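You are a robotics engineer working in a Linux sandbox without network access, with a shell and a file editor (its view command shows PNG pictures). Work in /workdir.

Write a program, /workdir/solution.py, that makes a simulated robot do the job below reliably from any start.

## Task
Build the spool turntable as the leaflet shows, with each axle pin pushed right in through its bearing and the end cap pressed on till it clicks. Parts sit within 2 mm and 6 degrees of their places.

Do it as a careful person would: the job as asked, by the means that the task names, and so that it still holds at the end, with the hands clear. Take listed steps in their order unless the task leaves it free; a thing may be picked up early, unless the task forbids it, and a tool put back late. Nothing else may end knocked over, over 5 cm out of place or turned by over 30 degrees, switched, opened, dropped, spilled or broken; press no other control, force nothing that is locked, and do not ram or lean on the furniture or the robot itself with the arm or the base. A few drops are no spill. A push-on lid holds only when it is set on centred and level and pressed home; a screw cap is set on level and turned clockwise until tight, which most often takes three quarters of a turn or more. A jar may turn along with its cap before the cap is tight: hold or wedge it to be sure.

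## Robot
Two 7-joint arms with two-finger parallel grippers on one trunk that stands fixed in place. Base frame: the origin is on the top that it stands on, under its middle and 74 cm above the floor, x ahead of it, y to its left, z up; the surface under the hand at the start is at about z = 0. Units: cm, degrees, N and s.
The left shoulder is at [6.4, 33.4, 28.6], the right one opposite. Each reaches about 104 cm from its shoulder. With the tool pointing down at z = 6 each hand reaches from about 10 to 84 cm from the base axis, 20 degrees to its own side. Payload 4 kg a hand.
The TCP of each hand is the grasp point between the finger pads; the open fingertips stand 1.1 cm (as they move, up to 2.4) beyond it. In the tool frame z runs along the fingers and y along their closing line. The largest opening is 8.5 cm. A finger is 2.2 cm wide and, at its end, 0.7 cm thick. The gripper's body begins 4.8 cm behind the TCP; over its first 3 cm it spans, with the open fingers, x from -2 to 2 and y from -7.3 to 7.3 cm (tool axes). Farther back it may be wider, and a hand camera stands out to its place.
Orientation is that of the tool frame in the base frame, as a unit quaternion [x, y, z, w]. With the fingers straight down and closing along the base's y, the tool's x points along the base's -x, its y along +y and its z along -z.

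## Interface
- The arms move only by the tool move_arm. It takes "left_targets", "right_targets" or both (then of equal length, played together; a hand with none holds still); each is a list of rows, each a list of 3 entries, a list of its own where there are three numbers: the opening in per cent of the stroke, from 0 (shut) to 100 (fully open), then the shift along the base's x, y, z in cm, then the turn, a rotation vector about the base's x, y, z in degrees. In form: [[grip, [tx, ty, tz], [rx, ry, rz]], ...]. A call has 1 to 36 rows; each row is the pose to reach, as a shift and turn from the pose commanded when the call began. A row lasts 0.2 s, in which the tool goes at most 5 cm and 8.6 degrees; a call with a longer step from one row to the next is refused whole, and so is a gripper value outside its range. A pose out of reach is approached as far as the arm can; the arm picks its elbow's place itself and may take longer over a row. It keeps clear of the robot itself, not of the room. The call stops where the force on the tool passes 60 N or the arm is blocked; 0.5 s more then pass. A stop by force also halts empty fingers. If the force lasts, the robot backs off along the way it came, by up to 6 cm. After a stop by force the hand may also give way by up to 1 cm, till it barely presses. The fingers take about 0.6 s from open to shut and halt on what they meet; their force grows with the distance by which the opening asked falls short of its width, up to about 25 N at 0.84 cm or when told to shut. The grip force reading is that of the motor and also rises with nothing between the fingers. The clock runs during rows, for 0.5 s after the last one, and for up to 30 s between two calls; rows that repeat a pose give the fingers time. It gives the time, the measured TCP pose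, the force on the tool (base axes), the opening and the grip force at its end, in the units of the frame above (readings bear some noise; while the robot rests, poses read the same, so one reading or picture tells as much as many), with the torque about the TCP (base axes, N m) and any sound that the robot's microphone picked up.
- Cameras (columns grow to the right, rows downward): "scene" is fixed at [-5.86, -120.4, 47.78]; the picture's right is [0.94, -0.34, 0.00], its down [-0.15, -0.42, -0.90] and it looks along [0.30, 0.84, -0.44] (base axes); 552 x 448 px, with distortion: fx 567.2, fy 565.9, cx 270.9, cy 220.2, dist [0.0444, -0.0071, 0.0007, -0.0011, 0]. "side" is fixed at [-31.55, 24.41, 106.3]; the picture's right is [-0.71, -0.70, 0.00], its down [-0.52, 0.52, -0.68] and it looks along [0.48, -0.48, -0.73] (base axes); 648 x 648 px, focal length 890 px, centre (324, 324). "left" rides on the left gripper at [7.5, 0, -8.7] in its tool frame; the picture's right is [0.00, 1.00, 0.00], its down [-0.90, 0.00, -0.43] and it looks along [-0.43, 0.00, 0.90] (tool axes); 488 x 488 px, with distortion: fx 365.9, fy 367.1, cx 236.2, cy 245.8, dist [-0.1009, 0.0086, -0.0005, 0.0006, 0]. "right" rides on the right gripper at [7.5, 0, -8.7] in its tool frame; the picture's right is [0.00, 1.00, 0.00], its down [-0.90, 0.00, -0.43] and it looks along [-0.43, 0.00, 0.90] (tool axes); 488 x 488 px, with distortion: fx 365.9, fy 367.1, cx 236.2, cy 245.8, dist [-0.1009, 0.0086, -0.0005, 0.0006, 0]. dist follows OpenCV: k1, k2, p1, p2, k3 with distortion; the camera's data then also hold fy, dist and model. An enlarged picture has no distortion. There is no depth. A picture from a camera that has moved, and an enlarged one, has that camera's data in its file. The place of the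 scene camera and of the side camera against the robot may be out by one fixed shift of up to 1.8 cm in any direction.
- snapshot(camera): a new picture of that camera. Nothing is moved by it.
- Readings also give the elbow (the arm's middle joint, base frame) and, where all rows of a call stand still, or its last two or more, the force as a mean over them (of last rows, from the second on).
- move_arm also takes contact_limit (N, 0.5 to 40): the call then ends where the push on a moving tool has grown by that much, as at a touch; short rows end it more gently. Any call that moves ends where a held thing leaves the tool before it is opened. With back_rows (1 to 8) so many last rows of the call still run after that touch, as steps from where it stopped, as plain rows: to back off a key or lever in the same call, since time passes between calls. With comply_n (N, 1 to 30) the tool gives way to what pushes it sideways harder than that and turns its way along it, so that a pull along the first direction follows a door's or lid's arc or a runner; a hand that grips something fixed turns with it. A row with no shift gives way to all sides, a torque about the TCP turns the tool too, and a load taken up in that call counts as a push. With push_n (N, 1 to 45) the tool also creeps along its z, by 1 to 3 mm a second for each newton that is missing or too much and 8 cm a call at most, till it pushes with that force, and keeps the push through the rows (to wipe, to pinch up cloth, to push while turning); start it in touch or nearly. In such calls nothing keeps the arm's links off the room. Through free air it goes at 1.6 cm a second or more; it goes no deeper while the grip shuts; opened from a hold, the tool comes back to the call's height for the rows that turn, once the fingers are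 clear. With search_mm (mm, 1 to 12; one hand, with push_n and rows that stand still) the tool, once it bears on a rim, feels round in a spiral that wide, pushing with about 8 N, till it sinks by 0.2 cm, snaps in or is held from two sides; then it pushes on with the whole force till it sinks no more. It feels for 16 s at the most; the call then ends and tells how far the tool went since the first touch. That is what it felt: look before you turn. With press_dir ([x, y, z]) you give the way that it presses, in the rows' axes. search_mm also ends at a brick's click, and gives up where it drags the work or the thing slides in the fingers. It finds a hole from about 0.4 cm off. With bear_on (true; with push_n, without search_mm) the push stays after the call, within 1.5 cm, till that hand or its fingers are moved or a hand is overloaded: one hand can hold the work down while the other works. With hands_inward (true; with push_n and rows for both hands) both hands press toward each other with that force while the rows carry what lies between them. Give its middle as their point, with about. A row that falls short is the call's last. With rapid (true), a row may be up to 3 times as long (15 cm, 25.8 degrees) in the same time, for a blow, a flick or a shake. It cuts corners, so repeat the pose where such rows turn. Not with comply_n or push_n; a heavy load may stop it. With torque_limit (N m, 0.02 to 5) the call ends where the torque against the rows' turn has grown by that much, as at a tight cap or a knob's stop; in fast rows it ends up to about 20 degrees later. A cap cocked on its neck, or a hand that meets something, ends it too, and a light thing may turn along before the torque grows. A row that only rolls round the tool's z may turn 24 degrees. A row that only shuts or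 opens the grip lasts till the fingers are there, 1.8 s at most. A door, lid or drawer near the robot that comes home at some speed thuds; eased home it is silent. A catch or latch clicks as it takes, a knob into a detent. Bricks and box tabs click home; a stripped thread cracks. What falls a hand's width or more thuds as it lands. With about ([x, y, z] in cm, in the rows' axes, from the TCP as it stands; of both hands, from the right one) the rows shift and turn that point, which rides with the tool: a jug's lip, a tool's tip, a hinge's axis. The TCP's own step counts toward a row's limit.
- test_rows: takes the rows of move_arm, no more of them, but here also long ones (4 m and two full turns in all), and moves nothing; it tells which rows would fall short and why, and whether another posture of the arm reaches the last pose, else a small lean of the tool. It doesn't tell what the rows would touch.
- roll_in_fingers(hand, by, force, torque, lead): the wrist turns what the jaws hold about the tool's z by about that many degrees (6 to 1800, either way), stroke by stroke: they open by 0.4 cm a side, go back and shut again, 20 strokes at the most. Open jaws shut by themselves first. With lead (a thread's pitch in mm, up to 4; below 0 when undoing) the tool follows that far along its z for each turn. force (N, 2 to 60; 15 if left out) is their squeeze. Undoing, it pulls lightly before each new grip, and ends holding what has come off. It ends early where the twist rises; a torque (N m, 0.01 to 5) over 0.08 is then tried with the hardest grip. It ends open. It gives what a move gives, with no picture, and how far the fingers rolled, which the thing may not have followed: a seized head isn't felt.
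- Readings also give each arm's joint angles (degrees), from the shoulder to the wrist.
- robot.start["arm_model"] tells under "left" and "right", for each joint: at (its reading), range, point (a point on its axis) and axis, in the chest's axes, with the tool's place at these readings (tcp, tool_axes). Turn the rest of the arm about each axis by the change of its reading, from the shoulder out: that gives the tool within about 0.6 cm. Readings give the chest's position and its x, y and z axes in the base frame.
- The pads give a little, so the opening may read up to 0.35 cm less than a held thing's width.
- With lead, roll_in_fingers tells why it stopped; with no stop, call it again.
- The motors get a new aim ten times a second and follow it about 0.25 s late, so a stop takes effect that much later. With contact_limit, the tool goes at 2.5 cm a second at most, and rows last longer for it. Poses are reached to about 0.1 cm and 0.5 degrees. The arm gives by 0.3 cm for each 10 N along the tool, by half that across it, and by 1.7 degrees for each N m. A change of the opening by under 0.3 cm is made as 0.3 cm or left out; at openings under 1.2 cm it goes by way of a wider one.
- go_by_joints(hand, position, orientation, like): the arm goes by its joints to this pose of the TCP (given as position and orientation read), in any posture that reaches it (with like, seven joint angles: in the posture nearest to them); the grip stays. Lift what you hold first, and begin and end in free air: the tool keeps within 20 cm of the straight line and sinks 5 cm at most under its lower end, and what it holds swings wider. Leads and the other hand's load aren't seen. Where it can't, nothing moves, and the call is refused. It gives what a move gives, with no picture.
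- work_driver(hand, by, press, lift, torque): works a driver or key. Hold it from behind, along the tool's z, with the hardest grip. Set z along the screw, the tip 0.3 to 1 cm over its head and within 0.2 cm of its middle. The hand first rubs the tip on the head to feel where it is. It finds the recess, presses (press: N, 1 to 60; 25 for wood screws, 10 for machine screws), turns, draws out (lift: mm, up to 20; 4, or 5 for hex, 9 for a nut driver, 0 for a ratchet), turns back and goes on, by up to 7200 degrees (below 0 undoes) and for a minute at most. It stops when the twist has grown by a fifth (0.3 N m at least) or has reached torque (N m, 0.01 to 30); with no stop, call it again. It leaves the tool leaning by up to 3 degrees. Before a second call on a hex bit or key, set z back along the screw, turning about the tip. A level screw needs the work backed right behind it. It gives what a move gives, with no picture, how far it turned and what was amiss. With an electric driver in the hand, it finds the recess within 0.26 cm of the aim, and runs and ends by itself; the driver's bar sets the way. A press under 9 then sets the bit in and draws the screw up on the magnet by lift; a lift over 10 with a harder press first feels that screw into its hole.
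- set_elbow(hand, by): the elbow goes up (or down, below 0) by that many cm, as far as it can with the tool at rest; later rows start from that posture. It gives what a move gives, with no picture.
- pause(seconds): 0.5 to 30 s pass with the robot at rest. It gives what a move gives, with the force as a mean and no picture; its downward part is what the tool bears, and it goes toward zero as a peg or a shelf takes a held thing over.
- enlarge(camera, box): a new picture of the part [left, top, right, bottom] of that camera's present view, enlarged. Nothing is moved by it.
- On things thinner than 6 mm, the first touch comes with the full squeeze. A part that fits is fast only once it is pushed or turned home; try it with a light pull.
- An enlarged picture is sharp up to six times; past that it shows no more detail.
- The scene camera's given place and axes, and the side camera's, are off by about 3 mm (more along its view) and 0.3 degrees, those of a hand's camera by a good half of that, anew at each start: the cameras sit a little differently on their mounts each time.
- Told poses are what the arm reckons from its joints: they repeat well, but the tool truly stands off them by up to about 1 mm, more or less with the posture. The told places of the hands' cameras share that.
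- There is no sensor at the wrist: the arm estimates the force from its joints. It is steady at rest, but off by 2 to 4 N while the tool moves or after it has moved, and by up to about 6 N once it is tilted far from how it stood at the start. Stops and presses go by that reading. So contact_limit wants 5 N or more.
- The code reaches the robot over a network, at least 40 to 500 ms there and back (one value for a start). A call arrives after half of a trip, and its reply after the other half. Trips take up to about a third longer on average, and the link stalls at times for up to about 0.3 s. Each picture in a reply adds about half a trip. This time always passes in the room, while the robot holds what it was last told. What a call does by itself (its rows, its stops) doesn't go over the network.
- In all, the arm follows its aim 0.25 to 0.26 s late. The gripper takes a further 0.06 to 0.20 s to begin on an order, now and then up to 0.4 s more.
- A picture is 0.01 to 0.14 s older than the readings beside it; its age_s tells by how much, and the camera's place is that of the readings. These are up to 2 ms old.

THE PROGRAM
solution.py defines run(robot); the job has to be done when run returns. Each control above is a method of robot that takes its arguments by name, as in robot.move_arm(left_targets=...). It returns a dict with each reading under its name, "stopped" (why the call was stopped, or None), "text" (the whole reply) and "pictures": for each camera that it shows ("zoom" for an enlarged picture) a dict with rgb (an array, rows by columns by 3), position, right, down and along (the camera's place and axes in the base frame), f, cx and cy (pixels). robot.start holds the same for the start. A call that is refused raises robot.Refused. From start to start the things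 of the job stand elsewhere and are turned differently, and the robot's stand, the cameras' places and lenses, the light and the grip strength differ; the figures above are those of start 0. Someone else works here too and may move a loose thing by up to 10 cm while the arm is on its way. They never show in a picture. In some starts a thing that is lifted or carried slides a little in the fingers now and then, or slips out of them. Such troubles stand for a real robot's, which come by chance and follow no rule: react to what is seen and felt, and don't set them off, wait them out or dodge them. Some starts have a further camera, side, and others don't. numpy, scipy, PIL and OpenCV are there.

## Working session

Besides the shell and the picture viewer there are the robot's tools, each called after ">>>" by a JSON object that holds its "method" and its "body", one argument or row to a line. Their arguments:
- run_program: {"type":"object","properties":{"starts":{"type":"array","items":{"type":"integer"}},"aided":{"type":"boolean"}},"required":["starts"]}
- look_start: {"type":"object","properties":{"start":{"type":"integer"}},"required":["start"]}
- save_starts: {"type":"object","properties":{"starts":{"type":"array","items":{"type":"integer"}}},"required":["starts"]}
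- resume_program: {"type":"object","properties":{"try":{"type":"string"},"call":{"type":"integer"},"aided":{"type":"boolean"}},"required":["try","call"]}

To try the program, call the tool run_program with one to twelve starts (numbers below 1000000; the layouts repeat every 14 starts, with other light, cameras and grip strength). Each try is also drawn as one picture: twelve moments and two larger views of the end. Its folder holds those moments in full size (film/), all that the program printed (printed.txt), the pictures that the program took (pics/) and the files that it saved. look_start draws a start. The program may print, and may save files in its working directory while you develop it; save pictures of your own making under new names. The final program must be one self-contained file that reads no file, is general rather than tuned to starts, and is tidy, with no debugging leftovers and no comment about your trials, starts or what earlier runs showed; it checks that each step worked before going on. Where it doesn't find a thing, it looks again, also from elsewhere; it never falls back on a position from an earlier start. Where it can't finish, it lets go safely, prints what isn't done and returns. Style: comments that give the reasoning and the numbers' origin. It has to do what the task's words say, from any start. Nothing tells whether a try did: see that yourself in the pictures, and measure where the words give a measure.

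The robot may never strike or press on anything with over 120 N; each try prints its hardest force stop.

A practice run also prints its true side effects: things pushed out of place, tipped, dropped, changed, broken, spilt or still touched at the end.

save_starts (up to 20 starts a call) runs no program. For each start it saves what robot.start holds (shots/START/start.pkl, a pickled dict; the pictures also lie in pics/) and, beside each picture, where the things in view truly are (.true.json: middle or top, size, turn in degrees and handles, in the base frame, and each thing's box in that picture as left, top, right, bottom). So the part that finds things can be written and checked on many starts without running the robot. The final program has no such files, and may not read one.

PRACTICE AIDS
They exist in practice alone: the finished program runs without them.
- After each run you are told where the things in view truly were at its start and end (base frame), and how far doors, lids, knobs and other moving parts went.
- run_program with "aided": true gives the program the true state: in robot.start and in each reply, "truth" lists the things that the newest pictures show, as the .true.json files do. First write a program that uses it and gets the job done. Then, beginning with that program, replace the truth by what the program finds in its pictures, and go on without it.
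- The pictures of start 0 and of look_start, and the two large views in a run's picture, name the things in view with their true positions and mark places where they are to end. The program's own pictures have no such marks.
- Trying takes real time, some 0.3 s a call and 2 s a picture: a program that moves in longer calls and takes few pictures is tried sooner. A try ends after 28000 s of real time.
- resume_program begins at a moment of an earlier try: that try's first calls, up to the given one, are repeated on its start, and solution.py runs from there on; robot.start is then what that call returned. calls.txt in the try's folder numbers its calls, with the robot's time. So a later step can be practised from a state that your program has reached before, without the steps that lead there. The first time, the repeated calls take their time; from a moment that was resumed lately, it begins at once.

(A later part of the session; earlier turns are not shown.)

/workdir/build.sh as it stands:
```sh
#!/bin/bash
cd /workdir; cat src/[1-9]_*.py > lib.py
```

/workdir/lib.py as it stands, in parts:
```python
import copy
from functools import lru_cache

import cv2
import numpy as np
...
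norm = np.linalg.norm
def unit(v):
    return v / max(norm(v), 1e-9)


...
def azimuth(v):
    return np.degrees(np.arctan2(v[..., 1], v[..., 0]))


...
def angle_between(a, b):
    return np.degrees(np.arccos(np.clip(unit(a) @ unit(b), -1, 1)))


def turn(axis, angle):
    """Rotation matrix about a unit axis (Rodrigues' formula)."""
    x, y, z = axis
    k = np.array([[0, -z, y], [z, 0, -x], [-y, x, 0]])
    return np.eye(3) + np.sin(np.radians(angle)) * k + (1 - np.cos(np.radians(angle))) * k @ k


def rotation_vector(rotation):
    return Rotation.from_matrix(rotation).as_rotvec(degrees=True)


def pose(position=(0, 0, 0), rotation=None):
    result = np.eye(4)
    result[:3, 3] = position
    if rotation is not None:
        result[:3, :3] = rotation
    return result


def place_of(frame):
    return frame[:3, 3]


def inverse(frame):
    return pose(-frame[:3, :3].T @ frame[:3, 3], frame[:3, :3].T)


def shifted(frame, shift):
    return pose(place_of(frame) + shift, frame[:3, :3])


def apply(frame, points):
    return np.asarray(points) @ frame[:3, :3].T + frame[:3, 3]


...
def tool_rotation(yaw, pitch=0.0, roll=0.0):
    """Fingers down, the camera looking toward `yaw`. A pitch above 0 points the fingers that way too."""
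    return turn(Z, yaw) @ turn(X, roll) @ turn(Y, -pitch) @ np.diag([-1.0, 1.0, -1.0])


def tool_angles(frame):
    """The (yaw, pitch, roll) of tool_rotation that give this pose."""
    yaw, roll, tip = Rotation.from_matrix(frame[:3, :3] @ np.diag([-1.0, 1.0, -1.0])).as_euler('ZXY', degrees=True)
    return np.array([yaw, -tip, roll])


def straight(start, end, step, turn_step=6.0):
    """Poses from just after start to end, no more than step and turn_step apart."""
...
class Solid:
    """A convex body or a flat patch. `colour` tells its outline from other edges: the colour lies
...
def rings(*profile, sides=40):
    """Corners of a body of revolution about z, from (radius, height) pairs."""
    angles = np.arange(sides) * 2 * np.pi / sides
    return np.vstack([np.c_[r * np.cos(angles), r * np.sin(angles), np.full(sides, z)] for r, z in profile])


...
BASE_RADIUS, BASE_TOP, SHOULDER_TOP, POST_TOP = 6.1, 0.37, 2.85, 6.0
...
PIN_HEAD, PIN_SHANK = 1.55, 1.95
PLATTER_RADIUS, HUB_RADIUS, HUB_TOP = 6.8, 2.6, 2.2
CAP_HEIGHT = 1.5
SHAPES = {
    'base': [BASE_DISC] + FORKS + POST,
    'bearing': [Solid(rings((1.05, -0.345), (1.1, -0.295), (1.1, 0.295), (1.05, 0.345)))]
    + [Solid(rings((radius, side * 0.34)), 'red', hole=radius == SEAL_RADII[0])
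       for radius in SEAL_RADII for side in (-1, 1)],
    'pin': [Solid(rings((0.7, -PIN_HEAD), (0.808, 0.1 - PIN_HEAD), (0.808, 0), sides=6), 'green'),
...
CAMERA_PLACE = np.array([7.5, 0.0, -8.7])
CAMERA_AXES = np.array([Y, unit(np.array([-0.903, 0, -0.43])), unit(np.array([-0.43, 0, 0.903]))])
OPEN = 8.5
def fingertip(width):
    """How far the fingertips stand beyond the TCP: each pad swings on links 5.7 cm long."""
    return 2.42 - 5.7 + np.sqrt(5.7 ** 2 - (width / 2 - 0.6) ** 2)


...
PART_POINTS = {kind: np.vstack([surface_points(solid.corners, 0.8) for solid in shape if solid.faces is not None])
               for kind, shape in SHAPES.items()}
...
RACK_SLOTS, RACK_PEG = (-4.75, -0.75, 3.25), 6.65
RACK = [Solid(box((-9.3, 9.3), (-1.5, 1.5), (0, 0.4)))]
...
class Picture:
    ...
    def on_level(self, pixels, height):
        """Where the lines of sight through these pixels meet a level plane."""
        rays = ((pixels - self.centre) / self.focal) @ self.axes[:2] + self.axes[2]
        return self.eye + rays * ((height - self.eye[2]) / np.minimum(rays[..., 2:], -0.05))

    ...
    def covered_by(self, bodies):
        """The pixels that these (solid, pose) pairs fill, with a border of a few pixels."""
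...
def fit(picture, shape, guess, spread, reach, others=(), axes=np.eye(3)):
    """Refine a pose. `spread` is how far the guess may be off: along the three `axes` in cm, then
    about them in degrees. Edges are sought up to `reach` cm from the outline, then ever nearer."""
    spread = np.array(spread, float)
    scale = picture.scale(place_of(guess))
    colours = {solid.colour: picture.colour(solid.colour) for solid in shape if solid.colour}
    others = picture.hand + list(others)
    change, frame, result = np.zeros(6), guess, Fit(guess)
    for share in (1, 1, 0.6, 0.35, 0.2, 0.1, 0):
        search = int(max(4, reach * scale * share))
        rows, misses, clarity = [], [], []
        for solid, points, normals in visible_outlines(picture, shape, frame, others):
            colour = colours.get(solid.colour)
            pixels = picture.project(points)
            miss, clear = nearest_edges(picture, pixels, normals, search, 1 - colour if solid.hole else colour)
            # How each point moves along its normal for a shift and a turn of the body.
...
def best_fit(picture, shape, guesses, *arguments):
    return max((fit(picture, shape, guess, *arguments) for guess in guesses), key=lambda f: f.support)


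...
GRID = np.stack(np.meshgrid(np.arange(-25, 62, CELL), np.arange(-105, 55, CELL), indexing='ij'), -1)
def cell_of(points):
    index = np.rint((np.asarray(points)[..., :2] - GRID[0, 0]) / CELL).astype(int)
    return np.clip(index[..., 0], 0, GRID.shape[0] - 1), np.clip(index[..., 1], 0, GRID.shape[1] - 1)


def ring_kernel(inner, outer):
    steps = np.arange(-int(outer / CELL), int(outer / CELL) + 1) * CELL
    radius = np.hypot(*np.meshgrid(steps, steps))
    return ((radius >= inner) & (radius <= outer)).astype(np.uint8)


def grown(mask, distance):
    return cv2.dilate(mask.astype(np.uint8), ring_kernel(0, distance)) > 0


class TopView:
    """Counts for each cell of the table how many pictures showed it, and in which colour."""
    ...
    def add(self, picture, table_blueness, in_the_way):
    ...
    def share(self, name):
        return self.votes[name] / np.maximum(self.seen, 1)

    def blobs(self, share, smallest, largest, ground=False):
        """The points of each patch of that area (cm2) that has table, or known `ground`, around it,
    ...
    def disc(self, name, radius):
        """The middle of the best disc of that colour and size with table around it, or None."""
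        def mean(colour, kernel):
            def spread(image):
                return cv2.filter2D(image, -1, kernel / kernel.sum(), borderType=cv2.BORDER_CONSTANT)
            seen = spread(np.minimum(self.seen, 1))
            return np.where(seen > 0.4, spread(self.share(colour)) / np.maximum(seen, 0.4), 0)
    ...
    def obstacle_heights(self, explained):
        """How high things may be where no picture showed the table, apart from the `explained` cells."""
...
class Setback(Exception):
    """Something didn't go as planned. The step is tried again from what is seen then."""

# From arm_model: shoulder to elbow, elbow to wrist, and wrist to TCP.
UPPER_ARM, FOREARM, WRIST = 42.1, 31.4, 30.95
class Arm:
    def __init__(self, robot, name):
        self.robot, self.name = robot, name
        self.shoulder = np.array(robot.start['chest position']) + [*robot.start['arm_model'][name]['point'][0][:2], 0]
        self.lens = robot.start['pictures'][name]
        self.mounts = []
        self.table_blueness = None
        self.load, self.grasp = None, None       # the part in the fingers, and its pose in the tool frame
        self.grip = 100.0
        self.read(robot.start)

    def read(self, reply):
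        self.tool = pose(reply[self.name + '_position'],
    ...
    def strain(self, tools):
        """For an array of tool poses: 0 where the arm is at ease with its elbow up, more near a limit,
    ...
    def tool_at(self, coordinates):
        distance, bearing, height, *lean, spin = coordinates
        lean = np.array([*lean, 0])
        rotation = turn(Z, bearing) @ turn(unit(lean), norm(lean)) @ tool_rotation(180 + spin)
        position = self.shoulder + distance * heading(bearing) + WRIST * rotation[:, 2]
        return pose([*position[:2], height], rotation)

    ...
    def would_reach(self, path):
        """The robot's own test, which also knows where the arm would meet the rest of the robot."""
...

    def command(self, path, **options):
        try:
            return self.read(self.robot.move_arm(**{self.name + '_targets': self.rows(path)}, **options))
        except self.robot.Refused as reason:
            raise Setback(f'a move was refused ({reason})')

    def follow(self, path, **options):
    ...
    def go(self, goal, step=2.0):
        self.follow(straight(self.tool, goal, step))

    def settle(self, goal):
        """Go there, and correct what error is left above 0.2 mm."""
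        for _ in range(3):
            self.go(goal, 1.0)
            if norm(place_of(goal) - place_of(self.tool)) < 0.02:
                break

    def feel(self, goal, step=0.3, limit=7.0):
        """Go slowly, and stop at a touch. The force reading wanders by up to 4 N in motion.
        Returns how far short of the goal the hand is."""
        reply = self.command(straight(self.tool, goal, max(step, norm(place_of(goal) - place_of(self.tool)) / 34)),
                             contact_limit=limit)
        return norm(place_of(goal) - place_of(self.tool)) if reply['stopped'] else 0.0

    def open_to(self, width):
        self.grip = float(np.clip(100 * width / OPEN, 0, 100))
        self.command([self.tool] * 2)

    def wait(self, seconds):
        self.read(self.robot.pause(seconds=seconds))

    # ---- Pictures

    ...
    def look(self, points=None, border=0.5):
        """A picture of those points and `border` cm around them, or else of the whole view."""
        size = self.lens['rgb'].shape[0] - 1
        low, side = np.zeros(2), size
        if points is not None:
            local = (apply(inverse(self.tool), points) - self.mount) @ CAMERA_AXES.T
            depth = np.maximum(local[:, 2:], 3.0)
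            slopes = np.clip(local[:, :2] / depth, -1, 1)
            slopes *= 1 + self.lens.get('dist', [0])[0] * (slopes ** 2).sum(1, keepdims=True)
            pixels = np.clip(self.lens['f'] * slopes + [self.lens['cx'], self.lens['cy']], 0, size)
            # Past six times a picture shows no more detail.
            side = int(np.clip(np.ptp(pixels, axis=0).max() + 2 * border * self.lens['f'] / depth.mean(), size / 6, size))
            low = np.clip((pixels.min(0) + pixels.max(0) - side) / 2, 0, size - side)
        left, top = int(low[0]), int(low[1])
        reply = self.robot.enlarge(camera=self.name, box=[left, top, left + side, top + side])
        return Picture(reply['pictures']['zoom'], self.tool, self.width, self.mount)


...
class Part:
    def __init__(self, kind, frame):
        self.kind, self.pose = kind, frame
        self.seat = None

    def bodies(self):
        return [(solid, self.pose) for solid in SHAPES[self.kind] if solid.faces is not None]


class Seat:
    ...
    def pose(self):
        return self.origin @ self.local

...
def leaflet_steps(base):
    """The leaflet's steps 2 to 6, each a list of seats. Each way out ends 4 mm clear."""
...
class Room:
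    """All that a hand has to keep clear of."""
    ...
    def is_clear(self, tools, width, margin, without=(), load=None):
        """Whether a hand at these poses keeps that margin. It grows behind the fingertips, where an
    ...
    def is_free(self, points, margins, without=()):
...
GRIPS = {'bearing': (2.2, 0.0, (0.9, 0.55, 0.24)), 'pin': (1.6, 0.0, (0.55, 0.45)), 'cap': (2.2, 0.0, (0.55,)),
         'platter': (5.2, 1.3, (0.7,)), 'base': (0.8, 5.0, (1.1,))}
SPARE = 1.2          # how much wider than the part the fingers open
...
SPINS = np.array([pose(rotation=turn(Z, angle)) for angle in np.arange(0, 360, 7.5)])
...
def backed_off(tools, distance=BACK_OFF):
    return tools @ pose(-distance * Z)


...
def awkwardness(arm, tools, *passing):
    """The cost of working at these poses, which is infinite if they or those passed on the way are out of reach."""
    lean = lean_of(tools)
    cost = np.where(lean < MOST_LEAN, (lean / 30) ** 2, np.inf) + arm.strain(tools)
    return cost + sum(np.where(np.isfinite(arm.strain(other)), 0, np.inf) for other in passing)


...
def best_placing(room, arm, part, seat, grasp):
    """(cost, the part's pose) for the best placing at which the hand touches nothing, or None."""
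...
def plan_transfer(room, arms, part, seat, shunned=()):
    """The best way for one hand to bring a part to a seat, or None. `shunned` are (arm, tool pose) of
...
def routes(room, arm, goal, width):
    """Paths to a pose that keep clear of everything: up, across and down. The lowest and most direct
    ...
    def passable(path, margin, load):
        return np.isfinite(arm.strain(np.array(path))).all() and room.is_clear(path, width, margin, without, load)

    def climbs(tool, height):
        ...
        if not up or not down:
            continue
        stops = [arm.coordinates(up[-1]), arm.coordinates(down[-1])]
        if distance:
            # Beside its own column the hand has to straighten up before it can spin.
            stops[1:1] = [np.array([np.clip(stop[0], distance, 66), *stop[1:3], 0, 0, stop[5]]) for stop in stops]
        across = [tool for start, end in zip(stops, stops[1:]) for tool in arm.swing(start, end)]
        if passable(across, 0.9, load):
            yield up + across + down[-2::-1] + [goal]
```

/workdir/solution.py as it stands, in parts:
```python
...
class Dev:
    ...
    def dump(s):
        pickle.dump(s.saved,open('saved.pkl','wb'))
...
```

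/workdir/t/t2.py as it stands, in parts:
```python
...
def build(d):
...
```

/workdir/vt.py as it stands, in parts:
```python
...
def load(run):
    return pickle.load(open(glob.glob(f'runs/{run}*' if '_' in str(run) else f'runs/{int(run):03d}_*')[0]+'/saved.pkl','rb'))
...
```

View /workdir/pics/m.png

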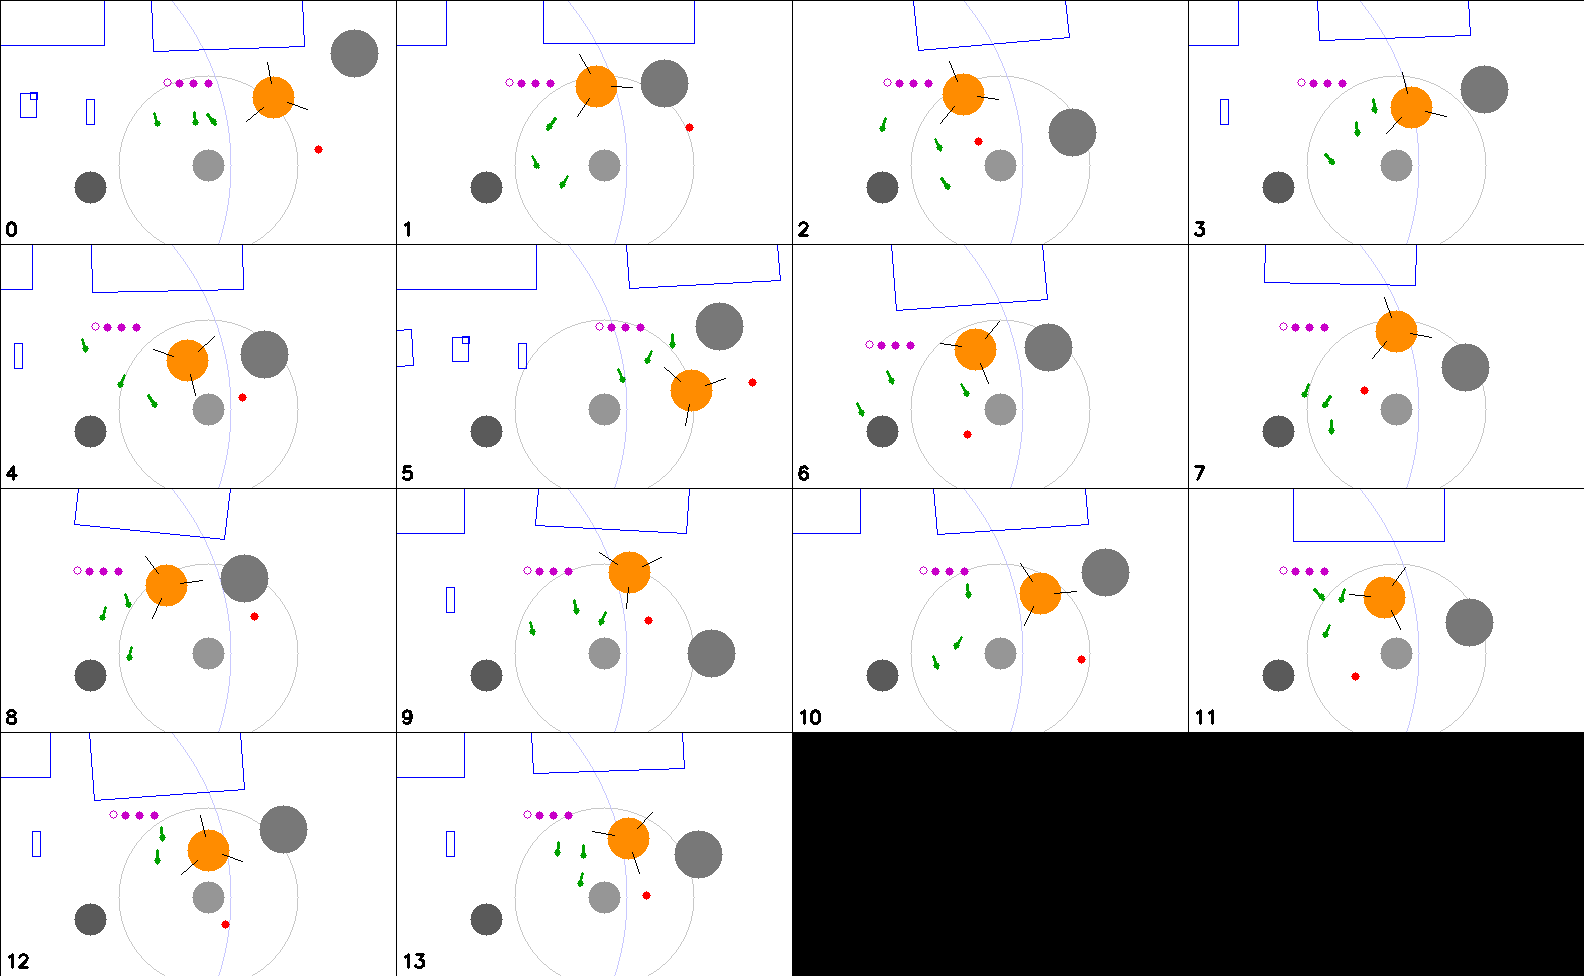

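```bash
cd /workdir && python3 - <<'EOF'
import re
def sub(f,a,b):
    s=open(f).read(); assert s.count(a)==1,(f,a,s.count(a)); open(f,'w').write(s.replace(a,b))
sub('src/1_geo.py','from functools import lru_cache\n','from functools import lru_cache\nfrom itertools import islice, permutations\n')
# only solids near the line of sight can hide anything
sub('src/3_vision.py','''    others = picture.hand + list(others)
''','''    size = max(norm(solid.middle) + solid.radius for solid in shape) + reach
    sight = unit(place_of(guess) - picture.eye)
    others = [(solid, where) for solid, where in picture.hand + list(others)
              if norm(np.cross(apply(where, solid.middle) - picture.eye, sight)) < solid.radius + size]
''')
sub('src/5_arm.py','''        self.grip = 100.0
        self.read(robot.start)
''','''        self.grip = 100.0
        self.rested = True
        self.read(robot.start)
''')
sub('src/5_arm.py','''    def command(self, path, **options):
        try:''','''    def command(self, path, **options):
        self.rested = False
        try:''')
sub('src/5_arm.py','''        self.read(self.robot.pause(seconds=seconds))
''','''        self.read(self.robot.pause(seconds=seconds))
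        self.rested = True
''')
sub('src/5_arm.py','''        size = self.lens['rgb'].shape[0] - 1
''','''        if not self.rested:
            self.wait(0.5)           # a picture is a little older than the readings that go with it
        size = self.lens['rgb'].shape[0] - 1
''')
sub('src/6_plan.py','''    def __init__(self, kind, frame):
        self.kind, self.pose = kind, frame
        self.seat = None

    def bodies(self):
        return [(solid, self.pose) for solid in SHAPES[self.kind] if solid.faces is not None]
''','''    def __init__(self, kind, frame=None):
        self.kind, self.pose = kind, frame
        self.found = frame is not None           # if not, the pose is where it was last seen
        self.seat = None

    def bodies(self):
        return [(solid, self.pose) for solid in SHAPES[self.kind] if solid.faces is not None and self.found]
''')
sub('src/6_plan.py','''        return np.isfinite(arm.strain(np.array(path))).all() and room.is_clear(path, width, margin, without, load)
''','''        # An arm that starts at a limit has to be let out of it.
        in_reach = np.isfinite(arm.strain(np.array(path))).all() or not np.isfinite(arm.strain(arm.tool))
        return in_reach and room.is_clear(path, width, margin, without, load)
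''')
sub('src/6_plan.py','''            yield up + across + down[-2::-1] + [goal]
''','''            # The corners are repeated, or the arm would cut them.
            yield up + up[-1:] + across + down[::-1] + [goal]
''')
open('src/6_plan.py','a').write('''

def easiest(room, arms, tools, width, without=()):
    """(arm, tool pose) for those poses that a hand can reach and back away from, the easiest first."""
    tools = np.array(tools)
    options = []
    for arm in arms:
        detour = norm(tools[:, :3, 3] - place_of(arm.tool), axis=1) / 100 + (1 - tools[:, :3, 0] @ arm.tool[:3, 0]) / 8
        costs = awkwardness(arm, tools, backed_off(tools)) + detour
        options += [(cost, arm, tool) for cost, tool in zip(costs, tools) if np.isfinite(cost)]
    for _, arm, tool in sorted(options, key=lambda option: option[0]):
        if room.is_clear([tool, backed_off(tool, 2), backed_off(tool)], width, 0.08, [*without, arm.load]):
            yield arm, tool


def in_view(room, tool, target):
    """Whether that point lies in the open part of the hand camera's view, with 3 cm free around it."""
    eye = apply(tool, CAMERA_PLACE)
    across, down, depth = CAMERA_AXES @ (apply(inverse(tool), target) - CAMERA_PLACE)
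    if not (abs(across) < 0.45 * depth and -0.45 * depth < down < 0.1 * depth):
        return False
    shares = np.linspace(0.2, 0.9, 15)
    return room.is_free(target + shares[:, None] * (eye - target), 3 * (1 - shares), room.parts)


def viewpoints(room, arms, target, distance):
    """(arm, tool pose) from which that point can be seen from about that far, each from another side."""
    rotations = [tool_rotation(yaw, pitch) for yaw in range(0, 360, 15) for pitch in (-15, 0, 15, 30)]
    tools = [pose(target - rotation @ (CAMERA_PLACE + distance * CAMERA_AXES[2]), rotation) for rotation in rotations]
    here = [(arm, arm.tool) for arm in arms if 0.7 < norm(apply(arm.tool, CAMERA_PLACE) - target) / distance < 1.4]
    sights = []
    for source in (here, easiest(room, arms, tools, OPEN)):
        for arm, tool in source:
            sight = target - apply(tool, CAMERA_PLACE)
            if all(angle_between(sight, other) > 25 for other in sights) and in_view(room, tool, target):
                sights.append(sight)
                yield arm, tool


def resting_poses(kind, place):
    """The ways in which a part can lie on the table there; the first are those in which it is laid out."""
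    def spun(height, rotation, angles):
        return [pose([*place[:2], height], turn(Z, angle) @ rotation) for angle in angles]
    on_side = np.array([Y, Z, X]).T
    if kind == 'base':
        return spun(0, np.eye(3), range(0, 120, 20))
    if kind == 'platter':
        return spun(0, np.eye(3), [0])
    if kind == 'bearing':
        return spun(0.35, np.eye(3), [0]) + spun(1.1, on_side, range(0, 180, 30))
    if kind == 'cap':
        return spun(CAP_HEIGHT / 2, np.eye(3), [0]) + spun(1.1, on_side, range(0, 360, 45))
    return [frame @ pose(0.45 * Z) for frame in spun(0.7, on_side, range(0, 360, 30))] + spun(PIN_HEAD, np.eye(3), [0, 30])
''')
EOF
cat > src/7_scene.py <<'EOF'


# ----------------------------------------------------------------------------------------------
# Keeping track of the parts.
# ----------------------------------------------------------------------------------------------

# Hand poses (position, yaw, pitch) whose pictures together cover the table within the arms' reach,
# also behind their columns. At 38 cm the fingers pass well over the leaflets.
SURVEY = {'left': [((28, 14, 38), 180, -10), ((30, 38, 38), 230, -10), ((30, 38, 38), 160, -10)],
          'right': [((28, -72, 38), 60, -15), ((8, -62, 38), 90, -10), ((27, -55, 38), 140, -15),
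                    ((33, -33, 38), 180, -10), ((27, -5, 38), 150, -15), ((15, -10, 38), 240, -10)]}

# How much of a part's outline must lie on edges. Bare steel mirrors its surroundings, so it gives least.
SUPPORT = {'base': 0.7, 'bearing': 0.45, 'pin': 0.65, 'platter': 0.6, 'cap': 0.6}


class Scene:
    """The hands, the parts and what is known of their places."""

    def __init__(self, robot):
        self.arms = [Arm(robot, name) for name in ('left', 'right')]
        self.room = Room(self.arms)
        self.base, self.platter, self.cap = Part('base'), Part('platter'), Part('cap')
        self.bearings, self.pins = [Part('bearing') for _ in range(4)], [Part('pin') for _ in range(3)]
        self.room.parts = [self.base, *self.bearings, *self.pins, self.platter, self.cap]

    # ---- Getting about

    def route(self, arm, goal):
        if norm(place_of(goal) - place_of(arm.tool)) < 0.02 and np.allclose(goal, arm.tool, atol=0.02):
            return
        for path in islice(routes(self.room, arm, goal, max(arm.width, arm.grip * OPEN / 100)), 6):
            if arm.would_reach(path):
                return arm.follow(path)
        raise Setback(f'the {arm.name} hand has no way to {place_of(goal).round(1)}')

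    def park(self, arm):
        """Hold a hand high on its own side, out of the other's way."""
        side = np.sign(arm.shoulder[1])
        if arm.tool[2, 3] < 36 or side * (arm.tool[1, 3] - arm.shoulder[1]) < 4 + 16 * (side < 0):
            self.route(arm, arm.tool_at([30, 60 * side, 38, 0, 0, 0]))

    def travel(self, arm, goal):
        for other in self.arms:
            if other is not arm:
                self.park(other)
        self.route(arm, goal)

    def visits(self, target, distance, count):
        """Bring a hand to one viewpoint after another. A platter in the fingers blocks the view."""
        arms = [arm for arm in self.arms if arm.load is not self.platter]
        for arm, tool in islice(viewpoints(self.room, arms, target, distance), count):
            try:
                self.travel(arm, tool)
            except Setback:
                if any(other.has_dropped() for other in self.arms):
                    raise
                continue
            yield arm

    # ---- Parts whose places are about known

    def sight(self, arm, part, guesses, spread, reach, axes=np.eye(3), shape=None):
        """Take a picture of a part and fit its shape, starting from each guess."""
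        shape = shape or SHAPES[part.kind]
        corners = np.vstack([apply(guess, solid.corners) for guess in guesses for solid in shape])
        others = self.room.robot + self.room.bodies(without=[part])
        return best_fit(arm.look(corners, reach + 0.3), shape, guesses, spread, reach, others, axes)

    def set_base(self, frame):
        """What sits on the base goes with it."""
        for part in self.room.parts:
            if part.seat:
                part.pose = frame @ inverse(self.base.pose) @ part.pose
        self.base.pose = frame

    def locate(self, arm, part, reach):
        """Measure a part that rests within `reach` of where it was. Its height is known from what it
        rests on, to within the 1 mm by which the hand's pose may be off."""
        covered = part is self.base and self.platter.seat
        seen = self.platter if covered else part
        lean = 3.0 if part.kind == 'bearing' else 0.3
        found = self.sight(arm, seen, [seen.pose], [reach, reach, 0.06, lean, lean, 8 * reach], reach)
        if found.support < SUPPORT[seen.kind]:
            part.found = False
            raise Setback(f'the {part.kind} is not where it was')
        if covered:
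            self.set_base(shifted(part.pose, (place_of(found.pose) - place_of(seen.pose)) * [1, 1, 0]))
        elif part is self.base:
            self.set_base(found.pose)
        else:
            part.pose = found.pose

    def measure_load(self, arm):
        """Measure the part in the fingers. The pads centre it and keep its axis parallel to them, but it
        may slide or swivel between them."""
        part = arm.load
        for reach in (0.3, 0.9):
            found = self.sight(arm, part, [part.pose], [reach / 2, 0.03, reach / 2, 0.5, 20 * reach, 0.5], reach,
                               arm.tool[:3, :3])
            if found.support >= SUPPORT[part.kind]:
                part.pose, arm.grasp = found.pose, inverse(arm.tool) @ found.pose
                return
        raise Setback(f'the {part.kind} in the fingers is unclear')

    # ---- Searching

    def top_view(self, pictures, hidden=()):
        view = TopView()
        for arm, picture in pictures:
            view.add(picture, arm.table_blueness, self.room.robot + [body for part in hidden for body in part.bodies()])
        return view

    def sweep(self, shift=(0, 0, 0)):
        """(arm, picture) from all over the table."""
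        pictures = []
        for arm in self.arms:
            for position, yaw, pitch in SURVEY[arm.name]:
                if not arm.load:
                    arm.grip = 100.0
                    try:
                        self.travel(arm, pose(np.add(position, shift), tool_rotation(yaw, pitch)))
                    except Setback:
                        continue
                    pictures.append((arm, arm.look()))
        return pictures

    def calibrate(self, arm, pictures):
        """The camera's place on the hand, and the colour of the table in its pictures."""
        arm.mounts += [mount for mount in map(measure_mount, pictures) if mount is not None]
        blueness = []
        for picture in pictures:
            picture.eye = apply(picture.tool, arm.mount)
            rows, columns = picture.rgb.shape[:2]
            ahead = picture.on_level(np.stack(np.meshgrid(np.arange(columns), np.arange(rows)), -1), 0)[..., 0]
            # Most of what lies between the robot and the leaflets is bare table.
            bare = (ahead > 0) & (ahead < 32) & ~picture.covered_by(picture.hand + self.room.robot)
            blueness.append(picture.blueness()[bare])
        arm.table_blueness = np.median(np.concatenate(blueness))

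    def footprints(self, bodies):
        mask = np.zeros(GRID.shape[:2], np.uint8)
        for solid, frame in bodies:
            cells = np.column_stack(cell_of(apply(frame, solid.corners))[::-1]).astype(np.int32)
            cv2.fillConvexPoly(mask, cv2.convexHull(cells), 1)
        return mask > 0

    def candidates(self, view, kind):
        """Places in a top view where a part of that kind may lie."""
        if kind in ('base', 'platter'):
            centre = view.disc('orange', BASE_RADIUS) if kind == 'base' else view.disc('grey', PLATTER_RADIUS)
            return [] if centre is None else [centre]
        # Seen from above a pin covers 4 cm2, the cap 4 to 7, and a bearing's seal 2 at the most.
        colour, smallest, largest = {'pin': ('green', 1.2, 8), 'cap': ('red', 2.5, 9), 'bearing': ('red', 0.3, 4)}[kind]
        ground = grown(self.footprints(self.room.bodies()), 0.5)
        return [points.mean(0) for points in view.blobs(view.share(colour), smallest, largest, ground)]

    def identify(self, part, place):
        """Take a close look, and if need be a second from elsewhere, at whether and how the part lies there."""
        covered = part is self.base and self.platter.seat
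        seen = self.platter if covered else part
        guesses = [shifted(guess, seen.pose[2, 3] * Z if covered else 0) for guess in resting_poses(seen.kind, place)]
        for arm in self.visits(np.array([*place, 0.5]), 35, 2):
            found = self.sight(arm, seen, guesses, [0.7, 0.7, 0.1, 1, 1, 15], 1.5 if covered else 0.8)
            if found.support >= SUPPORT[seen.kind]:
                if covered:
                    self.set_base(shifted(part.pose, (place_of(found.pose) - place_of(seen.pose)) * [1, 1, 0]))
                elif part is self.base and part.pose is not None:
                    self.set_base(found.pose)
                else:
                    part.pose = found.pose
                part.found = True
                return True
        return False

    def survey(self):
        """Map the table and find the parts. A second round, from other places, adds what the first missed."""
        for arm in self.arms:
            arm.go(shifted(arm.tool, max(38 - arm.tool[2, 3], 0) * Z), 3.0)
        pictures = []
        for shift in ((0, 0, 0), (4, -4, 3)):
            pictures += self.sweep(shift)
            for arm in self.arms:
                self.calibrate(arm, [picture for taker, picture in pictures if taker is arm])
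            view = self.top_view(pictures)
            rack = view.rack()
            places = {kind: self.candidates(view, kind) for kind in ('base', 'pin', 'platter', 'cap')}
            if rack is not None and len(places['pin']) >= 3 and all(places.values()):
                break
        rough = []
        if rack is not None:
            self.room.rack = [(solid, rack) for solid in RACK]
            frames = [pose([x, 0, 1.5], np.array([Y, Z, X]).T) for x in RACK_SLOTS] + [pose([RACK_PEG, 0, 1.6])]
            for bearing, frame in zip(self.bearings, frames):
                bearing.pose, bearing.found = rack @ frame, True
        for kind, count in (('base', 1), ('pin', 3), ('platter', 1), ('cap', 1)):
            rough += [(Solid(rings((norm(PART_POINTS[kind][:, :2], axis=1).max(), 0))), pose([*place, 0]))
                      for place in places[kind][:count]]
        # Slanted views smear a thing by up to 2 cm beyond its foot.
        explained = grown(self.footprints(self.room.rack + self.room.robot + rough), 2.0)
        self.room.heights = cv2.dilate(view.obstacle_heights(explained), ring_kernel(0, 0.75))
        for kind, kind_places in places.items():
            for place in kind_places:
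                missing = [part for part in self.room.parts if part.kind == kind and not part.found]
                if missing:
                    self.identify(missing[0], place)

    def search(self, part):
        """Find a part that has been moved or has fallen: first around its last place, then everywhere."""
        def picture_sets():
            if part.pose is not None:
                for distance in (30, 45):
                    for arm in self.visits(place_of(part.pose) * [1, 1, 0], distance, 3):
                        yield [(arm, arm.look())]
            for shift in ((0, 0, 0), (4, -4, 3)):
                yield self.sweep(shift)

        covered = part is self.base and self.platter.seat
        rivals = [other for other in self.room.parts if other.kind in ('bearing', 'pin', 'cap') and not covered]
        for pictures in picture_sets():
            for place in self.candidates(self.top_view(pictures, rivals), 'platter' if covered else part.kind)[:4]:
                if self.identify(part, place):
                    return
        raise Failure(f'the {part.kind} cannot be found')
EOF
cat > src/8_job.py <<'EOF'


# ----------------------------------------------------------------------------------------------
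# The job.
# ----------------------------------------------------------------------------------------------

HOVER = 4.0


class Job(Scene):
    def __init__(self, robot):
        super().__init__(robot)
        self.steps = leaflet_steps(self.base)
        self.shunned = []
        self.clicked = False

    def empty(self, seats):
        return [seat for seat in seats if all(part.seat is not seat for part in self.room.parts)]

    # ---- Picking up

    def pick(self, plan):
        arm, part = plan.arm, plan.part
        width = GRIPS[part.kind][0]

        def grasp():
            return part.pose @ inverse(plan.grasp)

        self.shunned.append((arm, grasp()))
        arm.grip = 100 * (width + SPARE) / OPEN
        self.travel(arm, backed_off(grasp()))
        self.locate(arm, part, 0.8)
        arm.go(backed_off(grasp(), 3.0))
        if arm.feel(grasp(), 0.5):
            raise Setback(f'the fingers met something on their way to the {part.kind}')
        self.locate(arm, part, 0.3)
        arm.settle(grasp())
        arm.open_to(0)
        if abs(arm.width - width) > 0.3:
            raise Setback(f'the fingers closed to {arm.width} cm on the {part.kind}')
        arm.load, arm.grasp = part, inverse(arm.tool) @ part.pose
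        self.shunned.pop()
        if part.kind == 'pin':
            self.let_pin_roll(arm)
        if part is not self.base:
            arm.go(shifted(arm.tool, 2.0 * Z), 0.7)
            self.measure_load(arm)

    def let_pin_roll(self, arm):
        """A pin lies on a flat, so it is taken across its corners (1.61 cm). Once off the table it rolls
        onto its flats (1.40 cm) and sinks by 2.5 mm. Let that happen before aiming with it."""
        arm.go(shifted(arm.tool, 0.6 * Z))
        for _ in range(8):
            arm.wait(1.0)
            if arm.width < 1.45:
                arm.grasp = shifted(arm.grasp @ SPINS[4], 0.2 * Z)
                break

    # ---- Putting in place

    def misfit(self, part, seat):
        """How far a part is from a seat: along its way out, across that (cm), and in angle."""
        offset, way = place_of(part.pose) - place_of(seat.pose), unit(seat.way_out)
        angle = angle_between(part.pose[:3, 2], seat.pose[:3, 2])
        return offset @ way, norm(np.cross(offset, way)), min(angle, 180 - angle) if part.kind == 'bearing' else angle

    def place(self, arm, seat):
        part = arm.load
        placing = best_placing(self.room, arm, part, seat, arm.grasp)
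        if not placing:
            raise Setback(f'as it is held, the {part.kind} cannot be put in place')
        spin = inverse(seat.pose) @ placing[1]

        def tool(out, up=0.0):
            return shifted(seat.pose @ spin @ inverse(arm.grasp), out * seat.way_out + up * Z)

        def aim(up, reach):
            """Look at the part and the base, and correct, until little is left to correct."""
            for _ in range(3):
                self.measure_load(arm)
                if seat.holder and part is not self.platter:
                    self.locate(arm, self.base, reach)
                error = norm(place_of(tool(1, up)) - place_of(arm.tool))
                arm.settle(tool(1, up))
                if error < 0.3:
                    return

        if part is self.platter and seat.holder:
            # The platter hides the base, unless it is held well ahead of it.
            self.travel(arm, shifted(tool(1, 2.0), -6.0 * unit(tool(1)[:3, 0] * [1, 1, 0])))
            self.locate(arm, self.base, 0.8)
            arm.go(tool(1, 2.0))
        else:
            self.travel(arm, tool(1, HOVER))
            self.measure_load(arm)
            if seat.holder:
                self.locate(arm, self.base, 0.8)
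        if arm.feel(tool(1), 0.5):
            raise Setback(f'the {part.kind} met something above its place')
        aim(0.0, 0.3)
        # A pin goes half a mm further, so that its head surely meets the fork.
        short = arm.feel(tool(-0.02 if part.kind == 'pin' and seat.holder else 0))
        if short > 0.25:
            arm.go(tool(1), 0.5)
            raise Setback(f'the {part.kind} stuck {short:.1f} cm short of its place')
        if seat.holder and part is not self.platter:
            self.measure_load(arm)
            self.locate(arm, self.base, 0.5)
            out, across, angle = self.misfit(part, seat)
            if out > (0.8 if part.kind == 'pin' else 0.5) or across > 0.25:
                arm.go(shifted(arm.tool, seat.way_out), 0.5)
                raise Setback(f'the {part.kind} missed its place')
        self.let_go(arm)
        if seat.holder:
            part.seat = seat
            self.inspect(arm, part)

    def let_go(self, arm):
        arm.load = None
        arm.open_to(arm.width + 0.6)
        arm.follow(straight(arm.tool, backed_off(arm.tool, 1.5), 0.5)
                   + straight(backed_off(arm.tool, 1.5), backed_off(arm.tool), 1.5))

    def inspect(self, arm, part):
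        """Measure a part in its seat, which leaves it little freedom except along its way out."""
        seat = part.seat
        self.locate(arm, self.base, 0.5)
        way = unit(seat.way_out)
        side = unit(np.cross(way, [1, 2, 3]))
        guess = pose(place_of(seat.pose), part.pose[:3, :3])
        found = self.sight(arm, part, [guess, shifted(guess, 0.5 * way)], [0.4, 0.06, 0.06, 3, 3, 3], 0.4,
                           np.array([way, side, np.cross(way, side)]).T)
        if found.support < SUPPORT[part.kind] - 0.1:
            part.seat, part.found = None, False
            raise Setback(f'the {part.kind} is not in its place')
        part.pose = found.pose

    # ---- Pressing

    def push_pin_home(self, pin):
        """Pinch the pin's head and the fork's inner wall together: the base is too light to push against."""
        seat = pin.seat
        span = PIN_HEAD + PIN_SHANK + self.misfit(pin, seat)[0]
        middle = apply(seat.pose, (PIN_SHANK - span / 2) * Z)
        tools = [pose(middle, tool_rotation(azimuth(seat.way_out) + side, pitch)) @ pose((0.5 - fingertip(span)) * Z)
                 for side in (-90, 90) for pitch in range(-30, 31, 10)]
        for arm, tool in islice(easiest(self.room, self.arms, tools, span + 0.8), 1):
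            arm.grip = 100 * (span + 0.8) / OPEN
            self.travel(arm, backed_off(tool))
            before = self.base.pose
            self.locate(arm, self.base, 0.5)
            if arm.feel(self.base.pose @ inverse(before) @ tool, 0.5):
                raise Setback('the fingers met something on their way to a pin')
            arm.open_to(PIN_HEAD + PIN_SHANK - 0.5)
            self.let_go(arm)
            return self.inspect(arm, pin)
        raise Setback('no hand can get at a pin to push it home')

    def press_cap(self):
        """Press with the shut fingers, tilted so that one edge of their tips bears on the cap's middle."""
        def tool(yaw, pitch):
            return pose(apply(self.cap.pose, CAP_HEIGHT / 2 * Z), tool_rotation(yaw, pitch)) @ pose(
                [-np.sign(pitch), 0, -fingertip(0)])

        tools = [shifted(tool(yaw, sign * pitch), 0.6 * Z)
                 for yaw in range(0, 360, 15) for pitch in range(8, 49, 8) for sign in (-1, 1)]
        for arm, above in islice(easiest(self.room, self.arms, tools, 0.0, [self.cap]), 1):
            yaw, pitch, _ = tool_angles(above)
            arm.grip = 40.0
            self.travel(arm, backed_off(above))
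            self.inspect(arm, self.cap)
            arm.open_to(0)
            arm.go(shifted(tool(yaw, pitch), 0.6 * Z))
            arm.settle(shifted(tool(yaw, pitch), 0.6 * Z))
            arm.wait(0.5)
            free = arm.force[2]
            # The arm gives 0.4 mm for each newton, so each step adds about 5 N. It would stop at 60 N.
            for _ in range(20):
                reply = arm.command(straight(arm.tool, shifted(arm.tool, -0.2 * Z), 0.1))
                self.clicked |= 'click' in reply['text']
                if self.clicked or reply['stopped'] or arm.force[2] - free > 50:
                    break
            arm.command(straight(arm.tool, shifted(arm.tool, 3 * Z), 0.5))
            arm.grip = 40.0
            arm.go(backed_off(above))
            self.inspect(arm, self.cap)
            if self.clicked:
                return
        raise Setback('the cap did not click')

    # ---- Deciding

    def choose(self, seats):
        """The next transfer: the easiest of the best matching of parts with these seats."""
        parts = [part for part in self.room.parts if part.kind == seats[0].kind and not part.seat]
        plans = {(part, seat): plan_transfer(self.room, self.arms, part, seat, self.shunned)
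                 for part in parts for seat in seats}
        matching = min(([plans[pair] for pair in zip(order, seats)] for order in permutations(parts, len(seats))),
                       key=lambda chosen: sum(plan.cost if plan else 20 for plan in chosen))
        return min(filter(None, matching), key=lambda plan: plan.cost, default=None)

    def advance(self):
        """Do the next thing that the leaflet asks. Returns False when nothing is left."""
        for part in self.room.parts:
            if not part.found:
                self.search(part)
        for pin in self.pins:
            if pin.seat and not self.platter.seat and self.misfit(pin, pin.seat)[0] > 0.1:
                self.push_pin_home(pin)
                return True
        seats = next(filter(None, map(self.empty, self.steps)), None)
        if seats:
            for arm in self.arms:
                if arm.load:
                    options = [(best_placing(self.room, arm, arm.load, seat, arm.grasp), seat) for seat in seats]
                    self.place(arm, min(options, key=lambda option: option[0][0] if option[0] else np.inf)[1])
                    return True
            plan = self.choose(seats)
            if not plan:
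                raise Failure(f'no hand can fit {seats[0].name}')
            self.pick(plan)
            self.place(plan.arm, plan.seat)
        elif not self.clicked:
            self.press_cap()
        else:
            return False
        return True

    def recover(self):
        """Get the hands out of whatever they were doing, and note what they have lost."""
        for arm in self.arms:
            arm.wait(0.5)
            if arm.has_dropped():
                arm.load.found, arm.load = False, None
            if arm.tool[2, 3] < 11:
                if not arm.load and arm.grip == 0:
                    arm.open_to(arm.width + SPARE)
                arm.command(straight(arm.tool, shifted(arm.tool, 3 * Z) if arm.load else backed_off(arm.tool, 3), 0.7))

    def work(self):
        self.survey()
        for _ in range(25):
            try:
                while self.advance():
                    pass
                return
            except Setback as setback:
                print(f'Trying again: {setback}.')
                self.recover()
        raise Failure('too much went wrong')


def run(robot):
    job = Job(robot)
    try:
        job.work()
        print('The turntable is built.')
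    except (Failure, Setback) as reason:
        print(f'Giving up: {reason}.')
    for arm in job.arms:
        try:
            job.park(arm)
        except Setback:
            pass
EOF
python3 - <<'EOF'
def sub(f,a,b):
    s=open(f).read(); assert s.count(a)==1,(f,a,s.count(a)); open(f,'w').write(s.replace(a,b))
sub('/workdir/src/5_arm.py','''# From arm_model''','''class Failure(Exception):
    """The job cannot be finished."""


# From arm_model''')
sub('/workdir/src/5_arm.py','''    def wait(self, seconds):''','''    def has_dropped(self):
        return self.load is not None and self.width < GRIPS[self.load.kind][0] - 0.45

    def wait(self, seconds):''')
EOF
cat > src/hooks.py <<'EOF'


# ======== development hooks (never in the final program) ========
import pickle, time, traceback
np.set_printoptions(precision=2, suppress=True, linewidth=200)
NAMES = {'base': 'turntable base', 'bearing': 'ball bearing', 'pin': 'axle pin', 'platter': 'platter', 'cap': 'end cap'}
LOG, REC, STATE = [], [], {'t': 0, 'truth': None, 'n': 0, 'data': None, 'job': None}
def log(*a):
    LOG.append(f"{STATE['n']:4d} {STATE['t']:6.1f} " + ' '.join(str(x) for x in a))
class Spy:
    def __init__(s, robot): s._r = robot; s.start = robot.start; s.Refused = robot.Refused
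    def __getattr__(s, name):
        def call(**kw):
            STATE['n'] += 1
            try: r = getattr(s._r, name)(**kw)
            except s.Refused as e:
                log('REFUSED', name, e); raise
            STATE['t'] = r.get('t', STATE['t']); STATE['truth'] = r.get('truth') or STATE['truth']
            if name == 'enlarge': STATE['data'] = r['pictures']['zoom']
            keys = ('t:', 'left_', 'right_', 'chest', 'right joints allow', 'left joints allow', 'truth')
            extra = ' | '.join(l for l in r['text'].split('\n') if l and not l.startswith(keys))
            if name == 'move_arm':
                h = 'left' if 'left_targets' in kw else 'right'
                T = pose(r[h + '_position'], Rotation.from_quat(r[h + '_orientation']).as_matrix())
                log('    mv', h[0], len(kw[h + '_targets']), 'feel' if 'contact_limit' in kw else '', place_of(T), tool_angles(T).round().astype(int), 'F', np.array(r[h + '_contact_force']), 'w', r[h + '_width'], 'el', round(r[h + '_elbow'][2]), r['stopped'] or '', extra[:300])
            elif name == 'test_rows':
                if 'in reach' not in extra: log('    test', extra[:300])
            elif name != 'enlarge' and ('sound' in extra.lower() or 'hear' in extra.lower()): log('   ', name, extra[:200])
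            return r
        return call
def truth_error(kind, frame):
    c = apply(frame, {'base': 3.0, 'platter': 1.1, 'pin': 0.2}.get(kind, 0) * Z)
    ts = [t for t in STATE['truth'] or [] if t['name'] == NAMES[kind]]
    if not ts: return ''
    t = min(ts, key=lambda t: norm(c - t['centre']))
    return f"err {c - t['centre']} T {t['centre']} y{t['yaw']:.0f} t{t['tilt']}"
_sight = Scene.sight
def sight(self, arm, part, guesses, spread, reach, axes=np.eye(3), shape=None):
    t0 = time.process_time(); f = _sight(self, arm, part, guesses, spread, reach, axes, shape)
    import sys; who = sys._getframe(1).f_code.co_name
    near = min(guesses, key=lambda g: norm(g - f.pose))
    log(f"  see#{len(REC)} {who} {arm.name[0]} {part.kind} s={f.support:.2f} L={f.length:.0f} d={place_of(f.pose) - place_of(near)} a={norm(rotation_vector(f.pose[:3,:3] @ near[:3,:3].T)):.1f} z={f.pose[2,3]:.2f}", truth_error(part.kind, f.pose), f"{time.process_time() - t0:.1f}s")
    record(arm, who=who, kind=part.kind, guesses=guesses, spread=spread, reach=reach, axes=axes, result=f.pose, support=f.support,
           parts=[(p.kind, p.pose) for p in self.room.parts if p.found and p is not part], rack=self.room.rack[0][1] if self.room.rack else None)
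    return f
Scene.sight = sight
def record(arm, **kw):
    d = dict(STATE['data']); d['rgb'] = cv2.imencode('.jpg', d['rgb'], [1, 97, cv2.IMWRITE_JPEG_SAMPLING_FACTOR, cv2.IMWRITE_JPEG_SAMPLING_FACTOR_444])[1]
    REC.append(dict(kw, data=d, tool=arm.tool, width=arm.width, mount=arm.mount, arm=arm.name, truth=STATE['truth'], n=STATE['n'], tint=arm.table_blueness))
_look = Arm.look
def look(self, points=None, border=0.5):
    p = _look(self, points, border)
    if points is None: log(f'  wide#{len(REC)}', self.name[0]); record(self, who='wide', kind=None)
    return p
Arm.look = look
def traced(cls, name, describe=lambda *a: '', after=None):
    inner = getattr(cls, name)
    def outer(self, *a, **k):
        log(name.upper(), describe(self, *a))
        try: r = inner(self, *a, **k)
        except Setback as e:
            log('!!', name, e); raise
        if after: log('  ->', after(self, *a))
        return r
    setattr(cls, name, outer)
traced(Job, 'pick', lambda s, p: f"{p.part.kind} {p.arm.name} -> {p.seat.name} cost {p.cost:.1f} at {place_of(p.part.pose)} {tool_angles(p.part.pose @ inverse(p.grasp)).round()}")
traced(Job, 'place', lambda s, a, seat: seat.name)
traced(Job, 'inspect', lambda s, a, p: p.kind, lambda s, a, p: f"misfit {p.seat.name} {np.array(s.misfit(p, p.seat))}")
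for n in ('push_pin_home', 'press_cap', 'recover'): traced(Job, n)
traced(Scene, 'search', lambda s, p: p.kind)
traced(Scene, 'identify', lambda s, p, place: f'{p.kind} {place}')
traced(Scene, 'survey', after=lambda s: f"mounts {[(len(a.mounts), (a.mount - CAMERA_PLACE).round(2).tolist(), round(float(a.table_blueness), 2)) for a in s.arms]}")
_init = Job.__init__
def init(self, robot): _init(self, robot); STATE['job'] = self
Job.__init__ = init
_run = run
def run(robot):
    try: _run(Spy(robot))
    except Exception: print(traceback.format_exc()[-900:])
    finally:
        print('calls', STATE['n'], 't', STATE['t'], 'pics', len(REC), 'cpu', round(time.process_time()))
        open('log.txt', 'w').write('\n'.join(LOG) + '\n')
        pickle.dump(dict(rec=REC, heights=STATE['job'].room.heights), open('rec.pkl', 'wb'))
EOF
cat > dev.sh <<'EOF'
#!/bin/bash
# dev build: library + logging hooks
cd /workdir; ./build.sh; cat lib.py src/hooks.py > solution.py; python3 -m py_compile solution.py
EOF
chmod +x dev.sh; ./dev.sh; python3 -m pyflakes lib.py 2>&1 | head
```

```text
python3.13: No module named pyflakes
```

>>> {"method": "run_program", "body": {
  "starts": [10],
  "aided": true
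}}

```text
start 10: the program ran to its end; ended at 374 s after 398 calls; force stops 0; side effects: none; picture: runs/013_start10/film.png
truly, at the start (base frame, cm): turntable base middle [22.6, -44.0, 3.0], turned 3.0 degrees; ball bearing middle [28.9, -14.8, 1.5], turned 0.0 degrees; axle pin middle [23.4, -23.9, 0.7], turned -175.0 degrees; ball bearing middle [28.9, -18.8, 1.5], turned 0.0 degrees; axle pin middle [9.0, -21.2, 0.7], turned 152.0 degrees; ball bearing middle [28.9, -22.8, 1.5], turned 0.0 degrees; axle pin middle [3.6, -14.8, 0.7], turned -163.0 degrees; ball bearing middle [29.0, -11.4, 1.6], turned -90.0 degrees; platter middle [28.4, -62.0, 1.1], turned -24.0 degrees; end cap middle [4.3, -55.3, 0.8], turned -172.0 degrees; leaflet middle [50.1, -35.7, 13.3], turned -86.0 degrees; leaflet middle [48.9, 27.0, 13.3], turned -90.0 degrees
truly, at the end (base frame, cm): turntable base middle [22.5, -43.8, 3.0], turned 2.0 degrees; ball bearing middle [26.7, -41.2, 1.6], turned 122.0 degrees; axle pin middle [22.8, -49.7, 1.6], turned 176.0 degrees; ball bearing middle [22.7, -48.8, 1.6], turned -178.0 degrees; axle pin middle [9.0, -21.2, 0.7], turned 152.0 degrees; ball bearing middle [18.1, -41.5, 1.6], turned -118.0 degrees; axle pin middle [3.6, -14.8, 0.7], turned -163.0 degrees; ball bearing middle [29.0, -11.4, 1.6], turned -90.0 degrees; platter middle [28.4, -62.0, 1.1], turned -24.0 degrees; end cap middle [4.3, -55.3, 0.8], turned -172.0 degrees
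Trying again: the left arm fell short.
Trying again: the left hand has no way to [ 29.9 -22.8   8.3].
Trying again: the left hand has no way to [  7.5 -20.5   7.6].
Trying again: the left hand has no way to [  7.5 -20.5   7.6].
Trying again: the left arm fell short.
Trying again: the left hand has no way to [  7.5 -20.5   7.6].
Trying again: the left hand has no way to [  7.5 -20.5   7.6].
Trying again: the right hand has no way to [ 23.9 -49.6   8.3].
Trying again: the right hand has no way to [ 23.9 -49.6   8.3].
Trying again: the right hand has no way to [ 23.9 -49.6   8.3].
Trying again: the right hand has no way to [ 23.9 -49.6   8.3].
Trying again: the right hand has no way to [ 23.9 -49.6   8.3].
Trying again: the right hand has no way to [ 23.9 -49.6   8.3].
Trying again: the right hand has no way to [ 23.9 -49.6   8.3].
Trying again: the right hand has no way to [ 23.9 -49.6   8.3].
Trying again: the right hand has no way to [ 23.9 -49.6   8.3].
Trying again: the right hand has no way to [ 23.9 -49.6   8.3].
Trying again: the right hand has no way to [ 23.9 -49.6   8.3].
Trying again: the right hand has no way to [ 23.9 -49.6   8.3].
Trying again: the right hand has no way to [ 23.9 -49.6   8.3].
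Trying again: the right hand has no way to [ 23.9 -49.6   8.3].
Trying again: the right hand has no way to [ 23.9 -49.6   8.3].
Trying again: the right hand has no way to [ 23.9 -49.6   8.3].
Trying again: the right hand has no way to [ 23.9 -49.6   8.3].
Trying again: the right hand has no way to [ 23.9 -49.6   8.3].
Giving up: too much went wrong.
calls 398 t 373.8 pics 59 cpu 16
```

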